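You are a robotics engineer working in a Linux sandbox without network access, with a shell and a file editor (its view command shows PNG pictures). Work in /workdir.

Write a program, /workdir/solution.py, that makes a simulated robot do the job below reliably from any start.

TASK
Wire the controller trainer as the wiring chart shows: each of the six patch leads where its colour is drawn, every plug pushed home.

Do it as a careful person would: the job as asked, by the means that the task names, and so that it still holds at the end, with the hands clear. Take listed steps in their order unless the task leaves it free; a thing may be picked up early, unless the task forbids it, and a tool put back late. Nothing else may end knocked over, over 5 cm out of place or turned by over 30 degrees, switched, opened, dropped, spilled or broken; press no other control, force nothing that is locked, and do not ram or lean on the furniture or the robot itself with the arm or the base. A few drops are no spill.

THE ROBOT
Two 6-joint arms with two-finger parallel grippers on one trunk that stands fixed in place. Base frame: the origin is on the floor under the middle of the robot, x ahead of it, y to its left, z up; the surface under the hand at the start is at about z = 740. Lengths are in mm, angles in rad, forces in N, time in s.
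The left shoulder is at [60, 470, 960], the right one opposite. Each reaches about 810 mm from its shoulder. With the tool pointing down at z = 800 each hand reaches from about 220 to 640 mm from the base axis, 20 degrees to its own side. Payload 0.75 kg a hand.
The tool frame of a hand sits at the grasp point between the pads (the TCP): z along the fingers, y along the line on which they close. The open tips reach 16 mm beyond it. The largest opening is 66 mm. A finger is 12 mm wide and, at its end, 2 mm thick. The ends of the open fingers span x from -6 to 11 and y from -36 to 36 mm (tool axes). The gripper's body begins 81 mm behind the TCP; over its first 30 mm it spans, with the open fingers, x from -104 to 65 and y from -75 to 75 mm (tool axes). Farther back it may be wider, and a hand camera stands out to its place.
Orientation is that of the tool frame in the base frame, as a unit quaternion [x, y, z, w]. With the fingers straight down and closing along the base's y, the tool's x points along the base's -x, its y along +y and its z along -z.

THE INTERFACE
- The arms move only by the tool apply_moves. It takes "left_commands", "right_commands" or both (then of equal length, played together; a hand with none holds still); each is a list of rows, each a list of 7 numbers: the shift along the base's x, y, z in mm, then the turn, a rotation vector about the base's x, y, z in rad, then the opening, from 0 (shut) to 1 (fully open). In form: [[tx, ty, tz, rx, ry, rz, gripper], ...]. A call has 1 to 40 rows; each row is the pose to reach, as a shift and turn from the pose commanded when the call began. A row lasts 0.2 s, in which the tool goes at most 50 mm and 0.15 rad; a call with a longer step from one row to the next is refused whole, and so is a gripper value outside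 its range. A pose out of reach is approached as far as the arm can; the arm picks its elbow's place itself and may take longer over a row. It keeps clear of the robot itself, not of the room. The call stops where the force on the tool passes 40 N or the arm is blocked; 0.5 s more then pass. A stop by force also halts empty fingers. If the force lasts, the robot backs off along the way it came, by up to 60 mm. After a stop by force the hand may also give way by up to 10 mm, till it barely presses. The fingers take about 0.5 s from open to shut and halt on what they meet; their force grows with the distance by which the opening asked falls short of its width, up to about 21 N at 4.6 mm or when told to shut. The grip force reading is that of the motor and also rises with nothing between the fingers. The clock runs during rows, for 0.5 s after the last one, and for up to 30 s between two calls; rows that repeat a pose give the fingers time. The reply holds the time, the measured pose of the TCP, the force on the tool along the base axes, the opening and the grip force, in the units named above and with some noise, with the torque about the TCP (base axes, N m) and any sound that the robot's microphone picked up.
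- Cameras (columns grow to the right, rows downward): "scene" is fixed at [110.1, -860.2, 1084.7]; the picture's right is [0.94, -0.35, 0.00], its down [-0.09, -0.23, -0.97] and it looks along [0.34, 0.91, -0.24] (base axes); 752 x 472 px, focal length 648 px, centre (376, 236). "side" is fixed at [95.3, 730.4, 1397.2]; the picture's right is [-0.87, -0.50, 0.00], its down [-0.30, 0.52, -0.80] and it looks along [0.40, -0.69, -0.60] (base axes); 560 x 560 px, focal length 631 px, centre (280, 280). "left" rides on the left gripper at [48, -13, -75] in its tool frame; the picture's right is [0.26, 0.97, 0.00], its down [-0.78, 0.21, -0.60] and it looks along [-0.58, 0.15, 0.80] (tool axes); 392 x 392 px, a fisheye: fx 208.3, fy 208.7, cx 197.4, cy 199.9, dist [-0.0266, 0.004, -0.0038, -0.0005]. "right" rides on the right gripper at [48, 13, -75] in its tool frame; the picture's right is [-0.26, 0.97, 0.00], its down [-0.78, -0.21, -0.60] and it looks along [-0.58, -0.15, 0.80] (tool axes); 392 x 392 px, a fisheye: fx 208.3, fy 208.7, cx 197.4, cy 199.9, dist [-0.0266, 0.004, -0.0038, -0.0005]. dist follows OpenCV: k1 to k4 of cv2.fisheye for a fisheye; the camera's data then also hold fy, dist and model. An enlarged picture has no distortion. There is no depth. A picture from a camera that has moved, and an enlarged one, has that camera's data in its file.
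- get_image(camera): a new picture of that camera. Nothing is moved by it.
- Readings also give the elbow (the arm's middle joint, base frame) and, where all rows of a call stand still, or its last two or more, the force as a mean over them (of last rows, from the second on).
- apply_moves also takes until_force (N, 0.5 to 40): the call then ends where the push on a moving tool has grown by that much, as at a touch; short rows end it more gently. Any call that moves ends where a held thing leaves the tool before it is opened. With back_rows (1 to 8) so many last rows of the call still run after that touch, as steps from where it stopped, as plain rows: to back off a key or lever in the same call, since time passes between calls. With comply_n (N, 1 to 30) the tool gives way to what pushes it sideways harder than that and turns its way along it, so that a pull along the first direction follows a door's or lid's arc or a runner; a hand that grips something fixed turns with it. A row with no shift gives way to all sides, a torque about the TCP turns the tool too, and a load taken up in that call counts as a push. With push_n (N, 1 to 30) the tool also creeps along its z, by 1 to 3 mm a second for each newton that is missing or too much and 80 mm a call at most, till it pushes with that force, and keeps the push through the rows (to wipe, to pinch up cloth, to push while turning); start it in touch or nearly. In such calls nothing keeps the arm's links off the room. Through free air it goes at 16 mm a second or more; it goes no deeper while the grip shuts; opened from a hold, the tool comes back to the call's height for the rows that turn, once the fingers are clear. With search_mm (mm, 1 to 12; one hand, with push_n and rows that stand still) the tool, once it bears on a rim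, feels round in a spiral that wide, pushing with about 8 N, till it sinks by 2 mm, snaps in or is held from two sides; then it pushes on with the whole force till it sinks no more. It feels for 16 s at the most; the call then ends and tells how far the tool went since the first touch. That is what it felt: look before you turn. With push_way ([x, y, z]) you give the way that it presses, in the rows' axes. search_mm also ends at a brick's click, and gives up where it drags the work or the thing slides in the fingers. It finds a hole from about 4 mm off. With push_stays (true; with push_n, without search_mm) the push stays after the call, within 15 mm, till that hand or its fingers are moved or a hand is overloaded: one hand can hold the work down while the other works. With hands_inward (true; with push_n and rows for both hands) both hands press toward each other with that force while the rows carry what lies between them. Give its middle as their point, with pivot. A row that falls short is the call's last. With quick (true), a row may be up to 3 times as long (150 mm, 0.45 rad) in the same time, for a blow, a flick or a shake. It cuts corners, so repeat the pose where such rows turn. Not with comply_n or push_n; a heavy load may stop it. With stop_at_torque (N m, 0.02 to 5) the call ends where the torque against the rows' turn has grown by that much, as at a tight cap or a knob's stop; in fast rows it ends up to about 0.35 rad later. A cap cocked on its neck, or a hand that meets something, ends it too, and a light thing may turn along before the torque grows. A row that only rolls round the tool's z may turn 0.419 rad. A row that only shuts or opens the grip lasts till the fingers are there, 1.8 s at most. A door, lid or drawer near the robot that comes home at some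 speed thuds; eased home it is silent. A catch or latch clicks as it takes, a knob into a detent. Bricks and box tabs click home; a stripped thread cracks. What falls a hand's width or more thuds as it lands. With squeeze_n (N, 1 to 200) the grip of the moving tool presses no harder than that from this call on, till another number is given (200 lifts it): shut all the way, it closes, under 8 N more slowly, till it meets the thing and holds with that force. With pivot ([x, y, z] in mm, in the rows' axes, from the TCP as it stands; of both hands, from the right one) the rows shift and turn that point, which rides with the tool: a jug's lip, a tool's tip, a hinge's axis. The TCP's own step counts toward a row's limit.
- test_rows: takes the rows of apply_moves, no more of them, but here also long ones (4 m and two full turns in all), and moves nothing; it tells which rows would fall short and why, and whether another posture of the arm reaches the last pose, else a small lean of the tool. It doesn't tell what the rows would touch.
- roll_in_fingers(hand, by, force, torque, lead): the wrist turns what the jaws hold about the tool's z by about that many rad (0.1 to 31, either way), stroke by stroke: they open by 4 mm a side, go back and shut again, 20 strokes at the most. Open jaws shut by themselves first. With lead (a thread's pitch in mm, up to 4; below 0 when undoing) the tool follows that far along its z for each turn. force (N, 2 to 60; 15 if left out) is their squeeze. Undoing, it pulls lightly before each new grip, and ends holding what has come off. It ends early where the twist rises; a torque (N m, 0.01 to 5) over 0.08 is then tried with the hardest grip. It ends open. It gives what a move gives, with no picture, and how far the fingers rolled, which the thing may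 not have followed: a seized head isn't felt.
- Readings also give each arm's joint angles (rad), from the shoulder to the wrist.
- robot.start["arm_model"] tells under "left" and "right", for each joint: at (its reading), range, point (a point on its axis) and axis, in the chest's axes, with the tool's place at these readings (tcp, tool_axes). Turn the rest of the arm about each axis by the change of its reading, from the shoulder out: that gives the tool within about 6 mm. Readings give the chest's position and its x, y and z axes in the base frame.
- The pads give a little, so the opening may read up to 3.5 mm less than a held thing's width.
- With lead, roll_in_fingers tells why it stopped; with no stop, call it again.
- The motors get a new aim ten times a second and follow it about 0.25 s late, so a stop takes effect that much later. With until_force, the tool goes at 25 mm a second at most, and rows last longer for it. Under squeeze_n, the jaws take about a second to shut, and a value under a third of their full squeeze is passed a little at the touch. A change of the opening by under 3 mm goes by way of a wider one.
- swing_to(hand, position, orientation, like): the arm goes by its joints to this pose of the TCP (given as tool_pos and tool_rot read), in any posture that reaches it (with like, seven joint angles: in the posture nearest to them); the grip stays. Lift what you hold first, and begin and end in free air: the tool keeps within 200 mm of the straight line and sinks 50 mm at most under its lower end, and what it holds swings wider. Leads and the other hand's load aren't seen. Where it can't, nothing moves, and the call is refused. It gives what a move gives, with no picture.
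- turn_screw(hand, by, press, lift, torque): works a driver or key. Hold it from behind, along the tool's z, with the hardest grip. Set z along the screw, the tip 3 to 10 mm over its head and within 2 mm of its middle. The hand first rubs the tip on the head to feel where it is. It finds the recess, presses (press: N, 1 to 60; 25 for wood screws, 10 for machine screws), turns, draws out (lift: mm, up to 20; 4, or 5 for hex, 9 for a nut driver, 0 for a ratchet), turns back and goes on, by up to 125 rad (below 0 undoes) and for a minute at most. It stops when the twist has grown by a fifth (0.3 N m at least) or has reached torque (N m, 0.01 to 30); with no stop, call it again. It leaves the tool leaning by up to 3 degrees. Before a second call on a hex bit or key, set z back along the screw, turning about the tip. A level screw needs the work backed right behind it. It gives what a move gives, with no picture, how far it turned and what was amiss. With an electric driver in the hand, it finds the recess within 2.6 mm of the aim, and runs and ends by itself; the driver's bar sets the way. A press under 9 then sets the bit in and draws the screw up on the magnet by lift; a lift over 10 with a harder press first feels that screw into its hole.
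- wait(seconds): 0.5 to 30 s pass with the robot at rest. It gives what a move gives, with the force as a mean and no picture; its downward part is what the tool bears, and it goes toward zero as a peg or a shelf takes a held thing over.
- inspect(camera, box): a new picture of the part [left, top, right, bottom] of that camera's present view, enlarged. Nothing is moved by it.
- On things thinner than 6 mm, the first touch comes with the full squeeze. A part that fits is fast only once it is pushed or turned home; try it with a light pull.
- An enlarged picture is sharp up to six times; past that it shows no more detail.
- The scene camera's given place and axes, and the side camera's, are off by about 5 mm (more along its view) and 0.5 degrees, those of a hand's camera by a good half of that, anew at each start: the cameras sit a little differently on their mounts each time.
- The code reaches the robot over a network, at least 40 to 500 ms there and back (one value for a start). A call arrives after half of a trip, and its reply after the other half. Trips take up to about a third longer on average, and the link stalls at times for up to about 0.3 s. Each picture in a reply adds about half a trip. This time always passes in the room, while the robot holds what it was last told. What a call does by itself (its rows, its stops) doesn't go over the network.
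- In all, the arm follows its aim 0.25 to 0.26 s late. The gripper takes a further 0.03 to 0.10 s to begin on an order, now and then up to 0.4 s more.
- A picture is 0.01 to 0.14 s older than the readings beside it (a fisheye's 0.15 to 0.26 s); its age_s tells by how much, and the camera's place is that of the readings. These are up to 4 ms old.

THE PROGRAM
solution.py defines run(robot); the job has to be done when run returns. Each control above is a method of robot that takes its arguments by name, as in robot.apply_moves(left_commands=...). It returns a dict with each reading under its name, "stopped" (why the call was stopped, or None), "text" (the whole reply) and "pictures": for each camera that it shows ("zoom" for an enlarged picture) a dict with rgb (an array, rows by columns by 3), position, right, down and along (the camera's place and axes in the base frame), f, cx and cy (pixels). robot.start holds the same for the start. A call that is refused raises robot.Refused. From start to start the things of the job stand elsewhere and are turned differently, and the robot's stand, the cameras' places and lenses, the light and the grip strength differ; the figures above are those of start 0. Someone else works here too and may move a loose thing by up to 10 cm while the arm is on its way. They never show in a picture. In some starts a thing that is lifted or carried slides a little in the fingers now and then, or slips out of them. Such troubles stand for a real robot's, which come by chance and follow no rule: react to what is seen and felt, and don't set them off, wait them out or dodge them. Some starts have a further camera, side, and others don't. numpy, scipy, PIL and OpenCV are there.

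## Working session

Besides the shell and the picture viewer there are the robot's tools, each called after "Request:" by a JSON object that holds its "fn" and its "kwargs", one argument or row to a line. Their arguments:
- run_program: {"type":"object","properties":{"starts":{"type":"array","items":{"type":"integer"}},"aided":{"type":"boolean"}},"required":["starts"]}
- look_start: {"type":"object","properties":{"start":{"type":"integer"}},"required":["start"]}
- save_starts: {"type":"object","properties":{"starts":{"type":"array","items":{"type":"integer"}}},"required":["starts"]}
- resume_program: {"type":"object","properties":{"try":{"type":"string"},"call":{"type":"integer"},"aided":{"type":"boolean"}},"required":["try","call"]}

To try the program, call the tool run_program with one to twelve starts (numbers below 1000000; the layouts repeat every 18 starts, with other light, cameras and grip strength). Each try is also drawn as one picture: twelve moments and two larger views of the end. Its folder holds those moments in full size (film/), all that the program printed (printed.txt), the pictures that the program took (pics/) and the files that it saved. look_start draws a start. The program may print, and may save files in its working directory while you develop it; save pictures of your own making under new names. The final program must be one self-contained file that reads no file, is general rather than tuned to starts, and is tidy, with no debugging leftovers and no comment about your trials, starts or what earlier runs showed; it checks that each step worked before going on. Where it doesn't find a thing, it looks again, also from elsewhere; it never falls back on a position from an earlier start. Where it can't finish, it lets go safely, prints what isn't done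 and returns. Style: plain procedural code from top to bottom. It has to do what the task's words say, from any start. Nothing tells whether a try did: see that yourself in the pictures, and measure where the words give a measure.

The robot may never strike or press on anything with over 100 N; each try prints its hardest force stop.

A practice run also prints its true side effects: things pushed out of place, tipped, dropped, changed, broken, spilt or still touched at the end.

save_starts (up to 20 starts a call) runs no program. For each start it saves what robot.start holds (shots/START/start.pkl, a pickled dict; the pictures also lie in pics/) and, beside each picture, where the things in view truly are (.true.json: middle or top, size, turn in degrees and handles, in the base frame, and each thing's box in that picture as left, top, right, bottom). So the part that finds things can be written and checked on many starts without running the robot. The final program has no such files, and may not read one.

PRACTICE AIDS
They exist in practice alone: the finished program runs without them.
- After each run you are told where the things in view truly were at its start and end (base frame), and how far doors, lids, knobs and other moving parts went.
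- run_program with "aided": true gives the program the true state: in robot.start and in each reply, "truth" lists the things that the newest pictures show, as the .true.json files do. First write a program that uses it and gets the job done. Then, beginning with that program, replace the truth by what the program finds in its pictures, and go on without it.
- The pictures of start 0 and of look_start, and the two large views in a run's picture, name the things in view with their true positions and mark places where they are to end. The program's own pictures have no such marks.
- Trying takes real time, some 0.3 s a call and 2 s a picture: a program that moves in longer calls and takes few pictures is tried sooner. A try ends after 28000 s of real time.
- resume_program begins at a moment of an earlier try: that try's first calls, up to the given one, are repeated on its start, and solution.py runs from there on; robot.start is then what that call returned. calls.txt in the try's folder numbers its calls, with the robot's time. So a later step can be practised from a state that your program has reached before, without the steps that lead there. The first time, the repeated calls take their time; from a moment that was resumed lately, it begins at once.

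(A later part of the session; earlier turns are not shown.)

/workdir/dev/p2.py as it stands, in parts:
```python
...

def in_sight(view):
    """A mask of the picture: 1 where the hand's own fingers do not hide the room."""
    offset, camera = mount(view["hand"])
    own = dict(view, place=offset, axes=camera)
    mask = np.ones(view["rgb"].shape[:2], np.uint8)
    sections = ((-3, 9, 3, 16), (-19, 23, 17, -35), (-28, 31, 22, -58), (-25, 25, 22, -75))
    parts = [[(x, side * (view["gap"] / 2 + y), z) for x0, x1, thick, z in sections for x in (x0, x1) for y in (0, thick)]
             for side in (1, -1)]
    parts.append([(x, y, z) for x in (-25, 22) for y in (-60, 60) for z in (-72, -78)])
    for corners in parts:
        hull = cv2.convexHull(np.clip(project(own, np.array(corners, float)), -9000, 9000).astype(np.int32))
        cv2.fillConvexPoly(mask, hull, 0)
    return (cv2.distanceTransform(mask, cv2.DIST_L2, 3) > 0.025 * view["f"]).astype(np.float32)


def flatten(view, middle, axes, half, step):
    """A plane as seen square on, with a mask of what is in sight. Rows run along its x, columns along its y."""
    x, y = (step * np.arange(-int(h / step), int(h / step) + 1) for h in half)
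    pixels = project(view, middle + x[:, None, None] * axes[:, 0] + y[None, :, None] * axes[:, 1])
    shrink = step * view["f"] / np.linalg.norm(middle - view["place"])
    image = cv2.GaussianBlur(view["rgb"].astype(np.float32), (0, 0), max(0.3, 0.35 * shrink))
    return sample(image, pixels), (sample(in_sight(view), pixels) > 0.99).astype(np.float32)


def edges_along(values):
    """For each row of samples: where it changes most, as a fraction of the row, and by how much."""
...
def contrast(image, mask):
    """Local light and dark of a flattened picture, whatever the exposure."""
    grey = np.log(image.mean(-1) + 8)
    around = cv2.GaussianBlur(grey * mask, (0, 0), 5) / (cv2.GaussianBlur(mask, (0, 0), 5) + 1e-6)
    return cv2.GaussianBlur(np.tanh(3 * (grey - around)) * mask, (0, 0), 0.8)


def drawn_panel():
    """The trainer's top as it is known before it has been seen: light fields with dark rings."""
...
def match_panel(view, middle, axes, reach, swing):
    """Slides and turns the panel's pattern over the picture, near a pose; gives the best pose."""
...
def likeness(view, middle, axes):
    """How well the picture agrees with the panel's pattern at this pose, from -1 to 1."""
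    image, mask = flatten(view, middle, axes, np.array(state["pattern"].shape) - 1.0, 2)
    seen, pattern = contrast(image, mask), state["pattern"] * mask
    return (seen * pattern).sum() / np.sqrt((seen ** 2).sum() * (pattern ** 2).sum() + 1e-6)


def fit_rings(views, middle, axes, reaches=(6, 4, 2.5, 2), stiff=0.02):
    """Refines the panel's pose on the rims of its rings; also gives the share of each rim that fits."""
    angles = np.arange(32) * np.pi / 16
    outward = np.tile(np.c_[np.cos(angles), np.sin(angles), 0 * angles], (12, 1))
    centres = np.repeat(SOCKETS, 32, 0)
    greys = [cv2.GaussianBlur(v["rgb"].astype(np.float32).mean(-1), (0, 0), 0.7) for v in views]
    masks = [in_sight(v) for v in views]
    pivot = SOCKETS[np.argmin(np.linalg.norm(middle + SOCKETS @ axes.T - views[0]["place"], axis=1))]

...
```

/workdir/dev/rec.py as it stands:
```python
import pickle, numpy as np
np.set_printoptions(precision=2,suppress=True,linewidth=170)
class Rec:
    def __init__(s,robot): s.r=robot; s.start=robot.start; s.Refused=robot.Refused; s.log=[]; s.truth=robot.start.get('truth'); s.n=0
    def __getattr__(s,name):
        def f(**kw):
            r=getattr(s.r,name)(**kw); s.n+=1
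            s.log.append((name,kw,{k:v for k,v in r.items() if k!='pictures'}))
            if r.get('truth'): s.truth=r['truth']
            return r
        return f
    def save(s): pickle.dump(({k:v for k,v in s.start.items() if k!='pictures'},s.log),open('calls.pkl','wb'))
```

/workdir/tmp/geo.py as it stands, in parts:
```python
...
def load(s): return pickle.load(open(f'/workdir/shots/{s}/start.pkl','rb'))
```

```bash
cd /workdir/dev; cat > p1.py <<'E'
"""Wires the controller trainer with six patch leads, as its wiring chart shows."""
import itertools

import cv2
import numpy as np
from scipy.optimize import least_squares, linear_sum_assignment
from scipy.spatial.transform import Rotation

UP = np.array([0.0, 0.0, 1.0])
FLAT = np.array([1.0, 1.0, 0.0])
SIDE = {"left": 1, "right": -1}
OTHER = {"left": "right", "right": "left"}
OPENING = 66.0

JOINT_LOW = np.array([-1.9, -1.7, 0.45, -2.95, 0.2, -2.95])
JOINT_HIGH = np.array([1.9, 1.17, 3.0, 2.95, 2.13, 2.95])
FRICTION = np.array([0.002, 0.015, 0.005, 0.002, 0.002, 0.002])  # lag of each joint behind its aim
UPPER_ARM, ELBOW_BEND, FOREARM, HAND_LENGTH = 305.85, 0.196, 300.0, 199.7
FINGER = ((-3, 9, 2.5, 16), (-9, 14, 7, -2), (-14, 18, 12, -18), (-19, 23, 17, -35), (-28, 31, 21, -58),
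          (-22, 22, 21, -75))  # sections: least x, greatest x, thickness, z

TABLE_Z, TRAINER_HEIGHT = 740.0, 50.0
TRAINER_MIDDLE, TRAINER_HALF = np.array([6.5, 0, -25]), np.array([94.5, 134, 25])
RING = 9.0
# Sockets in the panel's frame: the far row from left to right, then the near row.
SOCKETS = np.array([[x, (2.5 - column) * 42, 0] for x in (46.0, -46.0) for column in range(6)])

state = {}


# ---------------------------------------------------------------- geometry

def length(v):
    return np.linalg.norm(v, axis=-1)


def unit(v):
    return np.asarray(v, float) / (length(v)[..., None] + 1e-12)


def turn(vector):
    return cv2.Rodrigues(np.array(vector, float))[0]


def turn_of(matrix):
    return Rotation.from_matrix(matrix).as_rotvec()


def turn_onto(a, b):
    """The least turn that takes direction a to direction b."""
    normal = np.cross(a, b)
    return turn(unit(normal) * np.arctan2(length(normal), a @ b))


def about_z(a):
    c, s = np.cos(a), np.sin(a)
    return np.array([[c, -s, 0], [s, c, 0], [0, 0, 1]])


def about_y(a):
    c, s = np.cos(a), np.sin(a)
    return np.array([[c, 0, s], [0, 1, 0], [-s, 0, c]])


def wrap(a):
    return (a + np.pi) % (2 * np.pi) - np.pi


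def heading(v):
    return np.arctan2(v[1], v[0])


def box_distance(points, half):
    outside = np.abs(points) - half
    return length(np.maximum(outside, 0)) + np.minimum(outside.max(-1), 0)


# ---------------------------------------------------------------- the arms

def shoulder(hand):
    return np.array([60.0, 470.0 * SIDE[hand], 960.0])


def arm_links(hand, q):
    """Elbow, wrist and tool axes at these joint angles."""
    s = -SIDE[hand]
    waist = about_z(s * q[0])
    elbow = shoulder(hand) + UPPER_ARM * (waist @ about_y(q[1] + ELBOW_BEND))[:, 2]
    forearm = waist @ about_y(q[1] + q[2])
    axes = forearm @ about_z(s * q[3]) @ about_y(q[4]) @ about_z(s * q[5])
    return elbow, elbow + FOREARM * forearm[:, 2], axes


def forward(hand, q):
    _, wrist, axes = arm_links(hand, q)
    return wrist + HAND_LENGTH * axes[:, 2], axes


def inverse(hand, place, axes, like=None):
    """Joint angles for a tool pose, or as near as the arm reaches: with the wrist bent forward, or nearest to like."""
    s = -SIDE[hand]
    w = place - HAND_LENGTH * axes[:, 2] - shoulder(hand)
    d = np.clip(length(w), 60, UPPER_ARM + FOREARM - 0.1)
    lift = np.arccos((UPPER_ARM ** 2 + d * d - FOREARM ** 2) / (2 * UPPER_ARM * d))
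    bend = np.arccos((UPPER_ARM ** 2 + FOREARM ** 2 - d * d) / (2 * UPPER_ARM * FOREARM))
    q = [s * heading(w), np.arctan2(np.hypot(w[0], w[1]), w[2]) - lift - ELBOW_BEND, np.pi - bend + ELBOW_BEND]
    m = (about_z(s * q[0]) @ about_y(q[1] + q[2])).T @ axes
    wrist = np.array([s * np.arctan2(m[1, 2], m[0, 2]), np.arccos(np.clip(m[2, 2], -1, 1)),
                      s * np.arctan2(m[2, 1], -m[2, 0])])
    if like is not None:
        options = [like[3:] + wrap(w - like[3:]) for w in (wrist, wrist * [1, -1, 1] + [np.pi, 0, np.pi])]
        wrist = min(options, key=lambda w: np.abs(w - like[3:]).sum())
    return np.r_[q, wrist]


def joint_room(q):
    """How far these joint angles stay inside the range in which the arm works well."""
    return np.minimum(q - JOINT_LOW, JOINT_HIGH - q).min()


def read_pose(hand):
    reading = state["reading"]
    return np.array(reading[hand + "_tool_pos"]), Rotation.from_quat(reading[hand + "_tool_rot"]).as_matrix()


def read_joints(hand):
    return inverse(hand, *read_pose(hand), np.delete(state["reading"][hand + "_joint angles"], 2))


def joints(hand):
    """The joint angles as they truly are, by the calibration."""
    return read_joints(hand) + state["offsets"][hand][:6]


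def pose(hand):
    return forward(hand, joints(hand))


def width(hand):
    return state["reading"][hand + "_gripper_width"]


# ---------------------------------------------------------------- keeping clear

def hand_points(hand, gap):
    """Points on the outside of the hand, in its tool frame. The first four are the fingertips."""
    fingers = [(x, side * (gap / 2 + thick), z) for x0, x1, thick, z in FINGER for x in (x0, x1) for side in (1, -1)]
    rail = itertools.product((-23, 20), np.arange(-75, 76, 15), (-77, -110))
    bracket = [(x, y, z) for x, z in ((-103, -93), (-118, -123), (-66, -112), (-40, -105)) for y in (-21, 0, 21)]
    lens = [(x, y - 13 * SIDE[hand], z) for x, z in ((63, -83), (56, -70), (40, -75), (54, -95)) for y in (-13, 0, 13)]
    wrist = itertools.product((-35, 35), (-35, 35), (-140, -200))
    return np.array([*fingers, *rail, *bracket, *lens, *wrist], float)


def free_space(points):
    """Distance of points from the trainer, its seated plugs, the chart and the robot's own stand."""
    middle, axes = state["panel"]
    local = (points - middle) @ axes
    distances = [box_distance(local - TRAINER_MIDDLE, TRAINER_HALF),
                 box_distance(points - [-25, 0, 735], [200, 900, 100])]
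    distances += [length((points - shoulder(hand)) * FLAT) - 100 for hand in SIDE]
    distances += [box_distance(local - SOCKETS[socket], [0, 0, 48]) - 6 for socket in state["seated"]]
    middle, axes, half = state["chart"]
    distances.append(box_distance((points - middle) @ axes, half))
    return np.min(distances, axis=0)


def table_z():
    return state["panel"][0][2] - TRAINER_HEIGHT


def clearance(hand, q, gap, skip=0):
    """How far the arm stays from everything known, leaving out the first points of the hand."""
    elbow, wrist, axes = arm_links(hand, q)
    points = wrist + (hand_points(hand, gap)[skip:] + HAND_LENGTH * UP) @ axes.T
    forearm = np.linspace(wrist, elbow, 8)[:4]
    return min(free_space(points).min(), points[:, 2].min() - table_z(), free_space(forearm).min() - 40)


def plan_path(hand, goal, gap, height=0.0):
    """Joint angles that lead up to a clear height, across and down to the goal; None if there are none."""
    start = joints(hand)
    (p0, a0), (p1, a1) = forward(hand, start), forward(hand, goal)
    untilted = [turn_onto(a[:, 2], -UP) @ a for a in (a0, a1)]
    spin = wrap(heading(untilted[1][:, 0]) - heading(untilted[0][:, 0]))
    room = min(0, joint_room(start), joint_room(goal)) - 0.06
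    needed = min(25, clearance(hand, start, gap) - 2, clearance(hand, goal, gap) - 2)
    for rise, dip, lap in itertools.product((0, 50, 110), (0, 0.6, 2.5), (0, -np.sign(spin))):
        top = max(height, min(p0[2], p1[2])) + rise
        q0, q1 = p0 + UP * max(0, top - p0[2]), p1 + UP * max(0, top - p1[2])
        angle = spin + 2 * np.pi * lap
        steps = int(max(length(q1 - q0) / 30, abs(angle) / 0.12, length(a1[:, 2] - a0[:, 2]) / 0.1)) + 2
        poses = [(p, a0) for p in np.linspace(p0, q0, int((q0[2] - p0[2]) / 25) + 2)[1:]]
        for t in np.linspace(0, 1, steps)[1:]:
            way = unit((1 - t) * a0[:, 2] + t * a1[:, 2] - dip * np.sin(np.pi * t) * UP)
            poses.append((q0 + t * (q1 - q0), turn_onto(-UP, way) @ about_z(t * angle) @ untilted[0]))
        poses += [(p, a1) for p in np.linspace(q1, p1, int((q1[2] - p1[2]) / 25) + 2)[1:]]
        path = [start]
        for place, axes in poses:
            q = inverse(hand, place, axes, path[-1])
            if joint_room(np.r_[q[:2], max(q[2], 1), q[3:]]) < room or clearance(hand, q, gap) < needed:
                break
            if q[2] < JOINT_LOW[2] + room:
                reach = UPPER_ARM + FOREARM - 7
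                wrist = place - HAND_LENGTH * axes[:, 2] - shoulder(hand)
                q = inverse(hand, place - unit(wrist) * (length(wrist) - reach), axes, path[-1])
            path.append(q)
        else:
            if np.abs(path[-1] - goal).max() < 0.3:
                return np.array(path[1:-1] + [goal])
    return None


# ---------------------------------------------------------------- moving

def send(hand, aims, **options):
    """Plays tool poses, counted from the pose that is read; tells whether all of them ran."""
    base = read_pose(hand)
    for first in range(0, len(aims), 40):
        part = aims[first:first + 40]
        rows = [np.r_[place - base[0], turn_of(axes @ base[1].T), state["gap"][hand] / OPENING].tolist()
                for place, axes in part]
        state["reading"] = state["robot"].apply_moves(**{hand + "_commands": rows}, **options)
        if state["reading"]["stopped"]:
            return False
        base = part[-1]
    return True


def follow(hand, path, **options):
    """Runs through joint angles. Each joint is led by its friction, and let off at the end."""
    path = np.vstack([joints(hand), path]) - state["offsets"][hand][:6]
    led = path[1:] + FRICTION * np.clip(np.diff(path, axis=0) / 0.0005, -1, 1)
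    corners = [path[0], *led, led[-1], led[-1], led[-1], path[-1]]
    aims = []
    for a, b in zip(corners, corners[1:]):
        for steps in itertools.count(1):
            poses = [forward(hand, q) for q in np.linspace(a, b, steps + 1)]
            if all(length(p[0] - n[0]) < 45 and length(turn_of(p[1] @ n[1].T)) < 0.145 for p, n in zip(poses, poses[1:])):
                break
        aims += poses[1:]
    return send(hand, aims, **options)


def glide(hand, place, axes=None, step=15.0, **options):
    """Moves the tool along a straight line."""
    p0, a0 = pose(hand)
    swing = np.zeros(3) if axes is None else turn_of(axes @ a0.T)
    path = [joints(hand)]
    for t in np.linspace(0, 1, int(length(place - p0) / step) + 2)[1:]:
        path.append(inverse(hand, p0 + t * (place - p0), turn(t * swing) @ a0, path[-1]))
    return follow(hand, path[1:], **options)


def travel(hand, goal, height=0.0):
    """Takes the arm through free air to these joint angles; tells whether it got there."""
    for _ in range(3):
        path = plan_path(hand, goal, state["gap"][hand], height)
        if path is None:
            place, axes = pose(hand)
            if place[2] < table_z() + 200:
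                glide(hand, place * FLAT + UP * (table_z() + 210), step=30)
            path = np.linspace(joints(hand), goal, 30)[1:]
            path = [inverse(hand, p + UP * max(0, 25 - clearance(hand, q, OPENING)), a, q)
                    for q in path[:-1] for p, a in [forward(hand, q)]] + [goal]
            state.setdefault('note', []).append('joint path')
        follow(hand, path)
        (place, axes), (wanted, wanted_axes) = pose(hand), forward(hand, goal)
        if length(place - wanted) < 30 and length(turn_of(axes @ wanted_axes.T)) < 0.15:
            return True
    return False


def set_gap(hand, gap):
    state["gap"][hand] = gap
    send(hand, [read_pose(hand)] * 2)


def park(hand):
    """Takes a hand out of the way, high up before its own shoulder."""
    goal = inverse(hand, shoulder(hand) + [270, -20 * SIDE[hand], 60], about_y(np.pi))
    if length(pose(hand)[0] - forward(hand, goal)[0]) > 40:
        travel(hand, goal, table_z() + 220)


# ---------------------------------------------------------------- pictures

def mount(hand, shift):
    """Place and axes (as columns: right, down, along) of a hand's camera in its tool frame."""
    swing = about_z(np.radians(-15 * SIDE[hand]))
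    return swing @ [50.0, 0, -75] + shift, swing @ about_y(-0.6435) @ about_z(np.pi / 2)


def camera_pose(hand, read, offsets):
    place, axes = forward(hand, read + offsets[:6])
    eye, camera = mount(hand, offsets[6:])
    return place + axes @ eye, axes @ camera


def look(hand, points):
    """An enlarged picture from the hand's camera that just takes in these points."""
    place, axes = camera_pose(hand, read_joints(hand), state["offsets"][hand])
    lens = state["robot"].start["pictures"][hand]
    d = unit((points - place) @ axes)
    pixels = [lens["cx"], lens["cy"]] + lens["f"] * np.minimum(np.arccos(d[:, 2:]), 0.75) * unit(d[:, :2])
    size = lens["rgb"].shape[0]
    half = np.clip(np.ptp(pixels, axis=0).max() / 2, size / 12, size / 3.6)
    middle = np.clip((pixels.min(0) + pixels.max(0)) / 2, half + size / 9, size - half - size / 9)
    picture = state["robot"].inspect(camera=hand, box=[int(v) for v in np.r_[middle - half, middle + half]])
    picture = picture["pictures"]["zoom"]
    return dict(hand=hand, read=read_joints(hand), gap=width(hand), place=place, axes=axes, rgb=picture["rgb"],
                f=picture["f"], centre=np.array([picture["cx"], picture["cy"]]))


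def around(point, radius):
    """Points on a level circle."""
    angles = np.arange(8) * np.pi / 4
    return point + radius * np.c_[np.cos(angles), np.sin(angles), 0 * angles]


def view_poses(hand, target, distance, slants=(0, 0.25, 0.5, 0.75)):
    """Joint angles from which the hand's camera looks down on a point, the handiest first."""
    eye, camera = mount(hand, 0)
    sight = camera @ unit([0, -0.22, 1])
    away = unit((target - shoulder(hand)) * FLAT)
    now, options = joints(hand), []
    for slant, spin in itertools.product(slants, np.arange(16) * np.pi / 8):
        line = np.sin(slant) * away - np.cos(slant) * UP
        axes = turn(line * spin) @ turn_onto(sight, line)
        q = inverse(hand, target - distance * line - axes @ eye, axes)
        if joint_room(q) > 0.1 and clearance(hand, q, OPENING) > 60:
            options.append((8 * slant + np.abs(q - now) @ [1, 1, 1, 0.5, 0.5, 0.5], q))
    return [q for _, q in sorted(options, key=lambda option: option[0])]


def project(view, points):
    p = (points - view["place"]) @ view["axes"]
    return view["centre"] + view["f"] * p[..., :2] / np.maximum(p[..., 2:], 1e-3)


def rays(view, pixels):
    flat = (pixels - view["centre"]) / view["f"]
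    return unit(np.concatenate([flat, np.ones_like(flat[..., :1])], -1) @ view["axes"].T)


def sample(image, pixels):
    """Image values at a two-dimensional array of pixel places."""
    p = np.clip(pixels - 0.5, -5, 5000).astype(np.float32)
    return cv2.remap(image, p[..., 0], p[..., 1], cv2.INTER_LINEAR)
E
python - <<'E'
s=open('/workdir/dev/p2.py').read()
a=s.index('def in_sight'); b=s.index('def flatten')
s=s[:a]+'''def outline_mask(view, solids):
    """A mask of the picture: 0 where one of these convex solids, given by its corners, lies."""
    mask = np.ones(view["rgb"].shape[:2], np.uint8)
    for corners in solids:
        hull = cv2.convexHull(np.clip(project(view, np.array(corners, float)), -9000, 9000).astype(np.int32))
        cv2.fillConvexPoly(mask, hull, 0)
    return mask


def in_sight(view, margin=0.025):
    """A mask of the picture: 1 where the hand's own fingers do not hide the room."""
    eye, camera = mount(view["hand"], state["offsets"][view["hand"]][6:])
    solids = [[(x, side * (view["gap"] / 2 + y), z) for x0, x1, thick, z in part for x in (x0, x1) for y in (0, thick)]
              for side in (1, -1) for part in (FINGER[:4], FINGER[3:])]
    solids.append(list(itertools.product((-25, 22), (-60, 60), (-72, -78))))
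    mask = outline_mask(dict(view, place=eye, axes=camera), solids)
    return (cv2.distanceTransform(mask, cv2.DIST_L2, 3) > margin * view["f"]).astype(np.float32)


'''+s[b:]
s=s.replace('np.linalg.norm(middle - view["place"])','length(middle - view["place"])')
a=s.index('def fit_rings')
s=s[:a]+'''def fit_rings(view, middle, axes, reaches=(6, 4, 2.5, 2), stiff=0.02):
    """Refines the panel's pose on the rims of its rings; also gives the share of each rim that fits."""
    outward = np.tile([about_z(a)[:, 0] for a in np.arange(32) * np.pi / 16], (12, 1))
    centres = np.repeat(SOCKETS, 32, 0)
    grey = cv2.GaussianBlur(view["rgb"].astype(np.float32).mean(-1), (0, 0), 0.7)
    mask = in_sight(view)
    pivot = SOCKETS[np.argmin(length((middle + SOCKETS @ axes.T - view["place"]) @ view["axes"][:, :2]))]

    def moved(x):
        turned = turn(x[3:] / 100) @ axes
        return middle + axes @ pivot - turned @ pivot + x[:3], turned

    def misfit(x, index, directions, weight):
        m, a = moved(x)
        eye, d = (view["place"] - m) @ a, directions @ a
        return np.r_[weight * (length(eye - d * eye[2] / d[:, 2:] - centres[index]) - RING), stiff * x * np.repeat([0.2, 1], 3)]

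    x = np.zeros(6)
    for reach in reaches:
        m, a = moved(x)
        radii = np.r_[RING + np.linspace(-reach, reach, 21), RING - 3, RING + 2.5]
        pixels = project(view, m + (centres[:, None] + radii[:, None] * outward[:, None]) @ a.T)
        values = sample(grey, pixels) + 5
        where, _ = edges_along(values[:, 2:21] - values[:, :19])
        dark, light = np.minimum(values[:, 21], values[:, :11].min(1)), values[:, [20, 22]].max(1)
        index = np.flatnonzero((sample(mask, pixels).min(1) > 0.99) & (light > 1.5 * dark))
        span = (pixels[:, 20] - pixels[:, 0])[index]
        rim = index, rays(view, pixels[index, 0] + where[index, None] * span), np.minimum(1, length(span) / (3 * reach))
        x = least_squares(misfit, x, args=rim, loss="cauchy", f_scale=reach / 8).x
    return (*moved(x), np.bincount(index[np.abs(misfit(x, *rim)[:-6]) < 0.4] // 32, minlength=12) / 32)


def calibrate(sightings):
    """Finds the joints' offsets, the cameras' places on the hands and the trainer's pose from rings that were seen."""
    spread = np.tile([0.015, 0.008, 0.008, 0.04, 0.025, 0.025, 1.5, 1.5, 1.5], 2)

    def unpack(x):
        offsets = dict(zip(SIDE, (x[4:] * spread).reshape(2, 9)))
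        return offsets, (x[:3] + UP * (TABLE_Z + TRAINER_HEIGHT), about_z(x[3] / 100))

    def misfit(x):
        offsets, (middle, axes) = unpack(x)
        errors = [x[4:], x[2:3] / 4]
        for hand, read, sockets, directions in sightings:
            eye, camera = camera_pose(hand, read, offsets[hand])
            errors.append(np.cross(middle + SOCKETS[sockets] @ axes.T - eye, directions @ camera.T).ravel() / 0.8)
        return np.concatenate(errors)

    middle, axes = state["panel"]
    guess = np.r_[middle[:2], 0, 100 * heading(axes[:, 0]), np.zeros(18)]
    state["offsets"], state["panel"] = unpack(least_squares(misfit, guess, loss="soft_l1", f_scale=2).x)
    state['rms']=np.sqrt(np.mean(misfit(least_squares(misfit, guess, loss="soft_l1", f_scale=2).x)[19:]**2))*.8


def sight_trainer(hand, q, middle, axes, reach, swing):
    """Looks at the trainer from these joint angles; gives the picture and the pose in it, or None."""
    if not travel(hand, q, table_z() + 160):
        return None
    view = look(hand, around(middle, 130 + reach))
    middle, axes, shares = fit_rings(view, *match_panel(view, middle, axes, reach + 10, swing))
    state['views'].append((view, middle, axes, shares, likeness(view, middle, axes)))
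    if likeness(view, middle, axes) < 0.6 or (shares > 0.6).sum() < 5 or axes[2, 2] < 0.98:
        return None
    return view, middle, axes, shares


def find_trainer():
    """Finds the trainer, calibrates both arms on it and learns its look; tells whether that worked."""
    state["pattern"] = drawn_panel()
    level = TABLE_Z + TRAINER_HEIGHT
    for hand, x, y in (("right", 440, -20), ("left", 440, 100), ("right", 440, -170), ("left", 420, 270), ("right", 420, -330)):
        park(OTHER[hand])
        target = np.array([x, y, level])
        options = view_poses(hand, target, 370)
        found = options and sight_trainer(hand, options[0], target, np.eye(3), 170, 0.52)
        if found:
            state["panel"] = found[1] * FLAT + level * UP, about_z(heading(found[2][:, 0]))
            break
    else:
        return False
    sightings, views = [], []
    for hand in (hand, OTHER[hand]):
        park(OTHER[hand])
        visited = []
        for distance, slants in ((300, (0, 0.25)), (250, (0.5,)), (260, (0, 0.25, 0.5)), (230, (0.75,)), (280, (0.25, 0.5)), (240, (0.5, 0.75))):
            options = view_poses(hand, state["panel"][0], distance, slants)
            if not options:
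                continue
            visited.append(max(options, key=lambda q: min([np.abs(q - v).sum() for v in visited], default=0)))
            found = sight_trainer(hand, visited[-1], *state["panel"], 25 if len(visited) > 1 else 60, 0.08)
            if found:
                view, middle, axes, shares = found
                sockets = np.flatnonzero(shares > 0.6)
                directions = unit(middle + SOCKETS[sockets] @ axes.T - view["place"]) @ view["axes"]
                sightings.append((hand, view["read"], sockets, directions))
                views.append(flatten(view, middle, axes, np.array(state["pattern"].shape) - 1.0, 2))
                calibrate(sightings)
        if sum(sighting[0] == hand for sighting in sightings) < 2:
            return False
    state["pattern"] = sum(contrast(*flat) for flat in views) / np.maximum(sum(mask for _, mask in views), 1)
    state['sightings']=sightings
    return True


def begin(robot):
    level = TABLE_Z + TRAINER_HEIGHT
    state.clear()
    state.update(robot=robot, reading=robot.start, gap={hand: OPENING for hand in SIDE},
                 offsets={hand: np.zeros(9) for hand in SIDE}, seated={}, views=[],
                 panel=(np.array([450.0, 0, level]), np.eye(3)),
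                 chart=(np.array([800.0, 0, 800]), np.eye(3), np.array([160.0, 350, 250])))
'''
open('/workdir/dev/p2.py','w').write(s)
E
cd /workdir; cat > solution.py <<'E'
import sys, pickle, os, time; sys.path.insert(0,'/workdir/dev')
from p2 import *
from rec import Rec
def run(robot):
    robot=Rec(robot); begin(robot); t=time.time()
    ok=find_trainer(); print(ok,state['panel'][0],state.get('rms'),state['reading']['time_s'],time.time()-t,state.get('note'))
    print(*[f'{v[0]["hand"][0]}{v[4]:.2f}/{(v[3]>.6).sum()}' for v in state['views']])
    print({h:o*([100]*6+[1]*3) for h,o in state['offsets'].items()})
    views=[]; m,a=state['panel']
    for h in ('left','right'):
        park(OTHER[h]); s=SIDE[h]
        for x,y in ((-130,0),(-70,250),(70,250),(70,430),(-70,430)):
            C=m+[x,s*y,-44]; o=view_poses(h,C,300)
            if not o: print('no view',h,x,y); continue
            travel(h,o[0],table_z()+160); views.append(look(h,around(C,200)))
        o=view_poses(h,m+[200,0,60],330,(0.9,1.05))
        if o: travel(h,o[0],table_z()+160); views.append(look(h,around(m+[200,0,60],250)+[[0,0,150],[0,0,-100]]*4))
    print(state.get('note'))
    pickle.dump((views,{k:v for k,v in state.items() if k not in('robot','reading')}),open('views.pkl','wb')); robot.save()
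E
cat > /workdir/dev/fake.py <<'E'
# kinematic stand-in for checking the planner without the simulator
import sys,pickle,time
from p2 import *
np.set_printoptions(precision=2,suppress=True,linewidth=170)
class Fake:
    def __init__(s,start):
        s.start=start; s.q={h:np.delete(start[h+'_joint angles'],2) for h in SIDE}; s.rows=0
    def read(s):
        r=dict(stopped=None,text='',time_s=s.rows*.2)
        for h in SIDE:
            p,a=forward(h,s.q[h]); r.update({h+'_tool_pos':p,h+'_tool_rot':Rotation.from_matrix(a).as_quat(),h+'_joint angles':np.insert(s.q[h],2,0),h+'_gripper_width':66})
        return r
    def apply_moves(s,**kw):
        for h in SIDE:
            if h+'_commands' in kw:
                p,a=forward(h,s.q[h])
                for row in kw[h+'_commands']: s.q[h]=inverse(h,p+row[:3],turn(row[3:6])@a,s.q[h]); s.rows+=1
        return s.read()
if __name__=='__main__':
  for st in (0,13,5,4):
    r=Fake(pickle.load(open(f'/workdir/shots/{st}/start.pkl','rb'))); begin(r); m=pickle.load(open('/workdir/tmp/trainers.pkl','rb'))[st][0]; m[2]=790; state['panel']=(m,np.eye(3))
    for h in SIDE:
        t=time.time(); park(OTHER[h]); visited=[]
        for distance, slants in ((300, (0, 0.25)), (250, (0.5,)), (260, (0, 0.25, 0.5)), (230, (0.75,)), (280, (0.25, 0.5)), (240, (0.5, 0.75))):
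            options = view_poses(h, m, distance, slants)
            if not options: print('none'); continue
            visited.append(max(options, key=lambda q: min([np.abs(q - v).sum() for v in visited], default=0)))
            n=r.rows; print(st,h,len(options),visited[-1],travel(h,visited[-1],900),r.rows-n,state.pop('note',''),round(time.time()-t,2))
        print([len(view_poses(h,m+[x,SIDE[h]*y,-44],300)) for x,y in ((-130,0),(-70,250),(70,250),(70,430),(-70,430))],len(view_poses(h,m+[200,0,60],330,(0.9,1.05))))
E
cd dev; python fake.py
```

```text
0 left 11 [0.79 0.61 0.92 0.11 1.2  2.6 ] True 22  0.03
0 left 14 [ 0.96  0.29  1.93 -1.33  0.33 -1.49] True 52  0.06
0 left 25 [0.68 0.27 1.91 1.21 0.38 1.  ] True 48  0.1
0 left 14 [ 0.83  0.46  1.48 -0.    0.87 -0.26] True 27  0.12
0 left 22 [ 1.01  0.71  0.84 -0.46  1.47 -1.49] True 18  0.14
0 left 28 [ 0.71  0.35  2.2   2.66  0.6  -0.27] True 46  0.2
[44, 22, 31, 26, 15] 26
0 right 8 [0.83 0.75 0.68 0.09 1.3  2.66] True 22  0.03
0 right 14 [ 0.98  0.35  1.83 -1.24  0.31 -1.62] True 53  0.06
0 right 23 [0.72 0.33 1.8  1.11 0.41 1.08] True 48  0.1
0 right 15 [ 0.88  0.54  1.35 -0.04  0.93 -0.29] True 27  0.12
0 right 21 [ 1.04  0.67  0.94 -0.49  1.29 -1.76] True 21  0.13
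0 right 29 [ 0.95  0.4   2.12 -2.73  0.56 -0.28] True 15  0.15
[43, 25, 33, 27, 15] 26
13 left 10 [ 0.93  0.76  0.65 -0.26  1.39 -2.74] True 37  0.04
13 left 14 [0.68 0.32 1.86 1.22 0.38 1.  ] True 48  0.07
13 left 24 [ 0.96  0.28  1.89 -1.23  0.34 -1.6 ] True 48  0.11
13 left 15 [ 0.83  0.5   1.42 -0.    0.9  -0.26] True 28  0.13
13 left 21 [0.77 0.35 1.53 0.28 0.62 2.32] True 30  0.16
13 left 29 [ 0.94  0.37  2.16 -2.67  0.58 -0.27] True 52  0.2
[46, 20, 29, 27, 16] 25
13 right 7 [0.81 0.74 0.7  0.1  1.29 2.64] True 22  0.04
13 right 14 [ 0.97  0.34  1.84 -1.24  0.32 -1.61] True 52  0.08
13 right 23 [0.7  0.33 1.82 1.12 0.4  1.08] True 48  0.12
13 right 15 [ 0.85  0.54  1.36 -0.02  0.93 -0.28] True 27  0.14
13 right 20 [ 1.02  0.65  0.98 -0.49  1.26 -1.78] True 21  0.16
13 right 29 [ 0.94  0.39  2.12 -2.69  0.56 -0.28] True 14  0.17
[45, 22, 31, 26, 16] 25
5 left 2 [0.96 0.73 0.83 0.04 0.9  2.79] True 22  0.02
5 left 7 [ 1.06  0.61  1.38 -0.74  0.36 -2.25] True 54  0.05
5 left 10 [ 1.14  0.95  0.58 -0.53  1.26 -1.44] True 17  0.07
5 left 13 [ 0.92  0.64  1.68  2.71  0.37 -0.1 ] True 49  0.2
5 left 10 [0.84 0.58 1.31 0.74 0.59 1.44] True 11  0.21
5 left 22 [ 1.09  0.61  1.66 -2.21  0.39 -0.61] True 47  0.26
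[31, 36, 34, 30, 19] 16
5 right 22 [0.53 0.38 1.31 0.36 1.21 1.88] True 19  0.04
5 right 13 [ 0.89  0.08  2.21 -1.39  0.44 -1.18] True 46  0.07
5 right 32 [ 0.86  0.71  0.88 -0.42  1.64 -1.64] True 14  0.09
5 right 11 [ 0.4   0.21  2.4   2.17  0.69 -0.39] True 37  0.12
5 right 23 [ 0.69  0.29  1.5  -0.02  1.27 -0.29] True 25  0.14
5 right 23 [0.42 0.24 1.87 0.75 0.83 0.44] True 19  0.16
[29, 16, 26, 34, 16] 28
4 left 24 [0.67 0.37 1.31 0.41 1.3  1.64] True 15  0.11
4 left 12 [ 1.1   0.05  2.22 -1.25  0.54 -1.11] True 42  0.14
4 left 35 [ 1.02  0.69  0.92 -0.4   1.68 -1.48] True 14  0.16
4 left 9 [ 0.51  0.15  2.37  1.78  0.66 -0.39] True 33  0.18
4 left 25 [ 0.9   0.22  1.61 -0.12  1.23 -0.4 ] True 23  0.2
4 left 21 [0.6  0.21 1.87 0.65 0.9  0.33] True 18  0.22
[28, 8, 24, 24, 7] 23
4 right 6 [0.89 0.5  1.2  0.45 0.96 1.76] True 23  0.02
4 right 12 [ 1.19  0.42  1.68 -1.02  0.49 -1.58] True 45  0.05
4 right 19 [ 1.09  0.86  0.6  -0.16  1.59 -0.55] True 23  0.07
4 right 12 [ 0.94  0.46  2.03  2.73  0.54 -0.23] True 38  0.12
4 right 19 [ 1.2   0.68  0.94 -0.49  1.22 -1.89] True 51  0.16
4 right 22 [0.83 0.49 1.57 0.82 0.74 0.1 ] True 31  0.19
[32, 23, 35, 24, 8] 30
```

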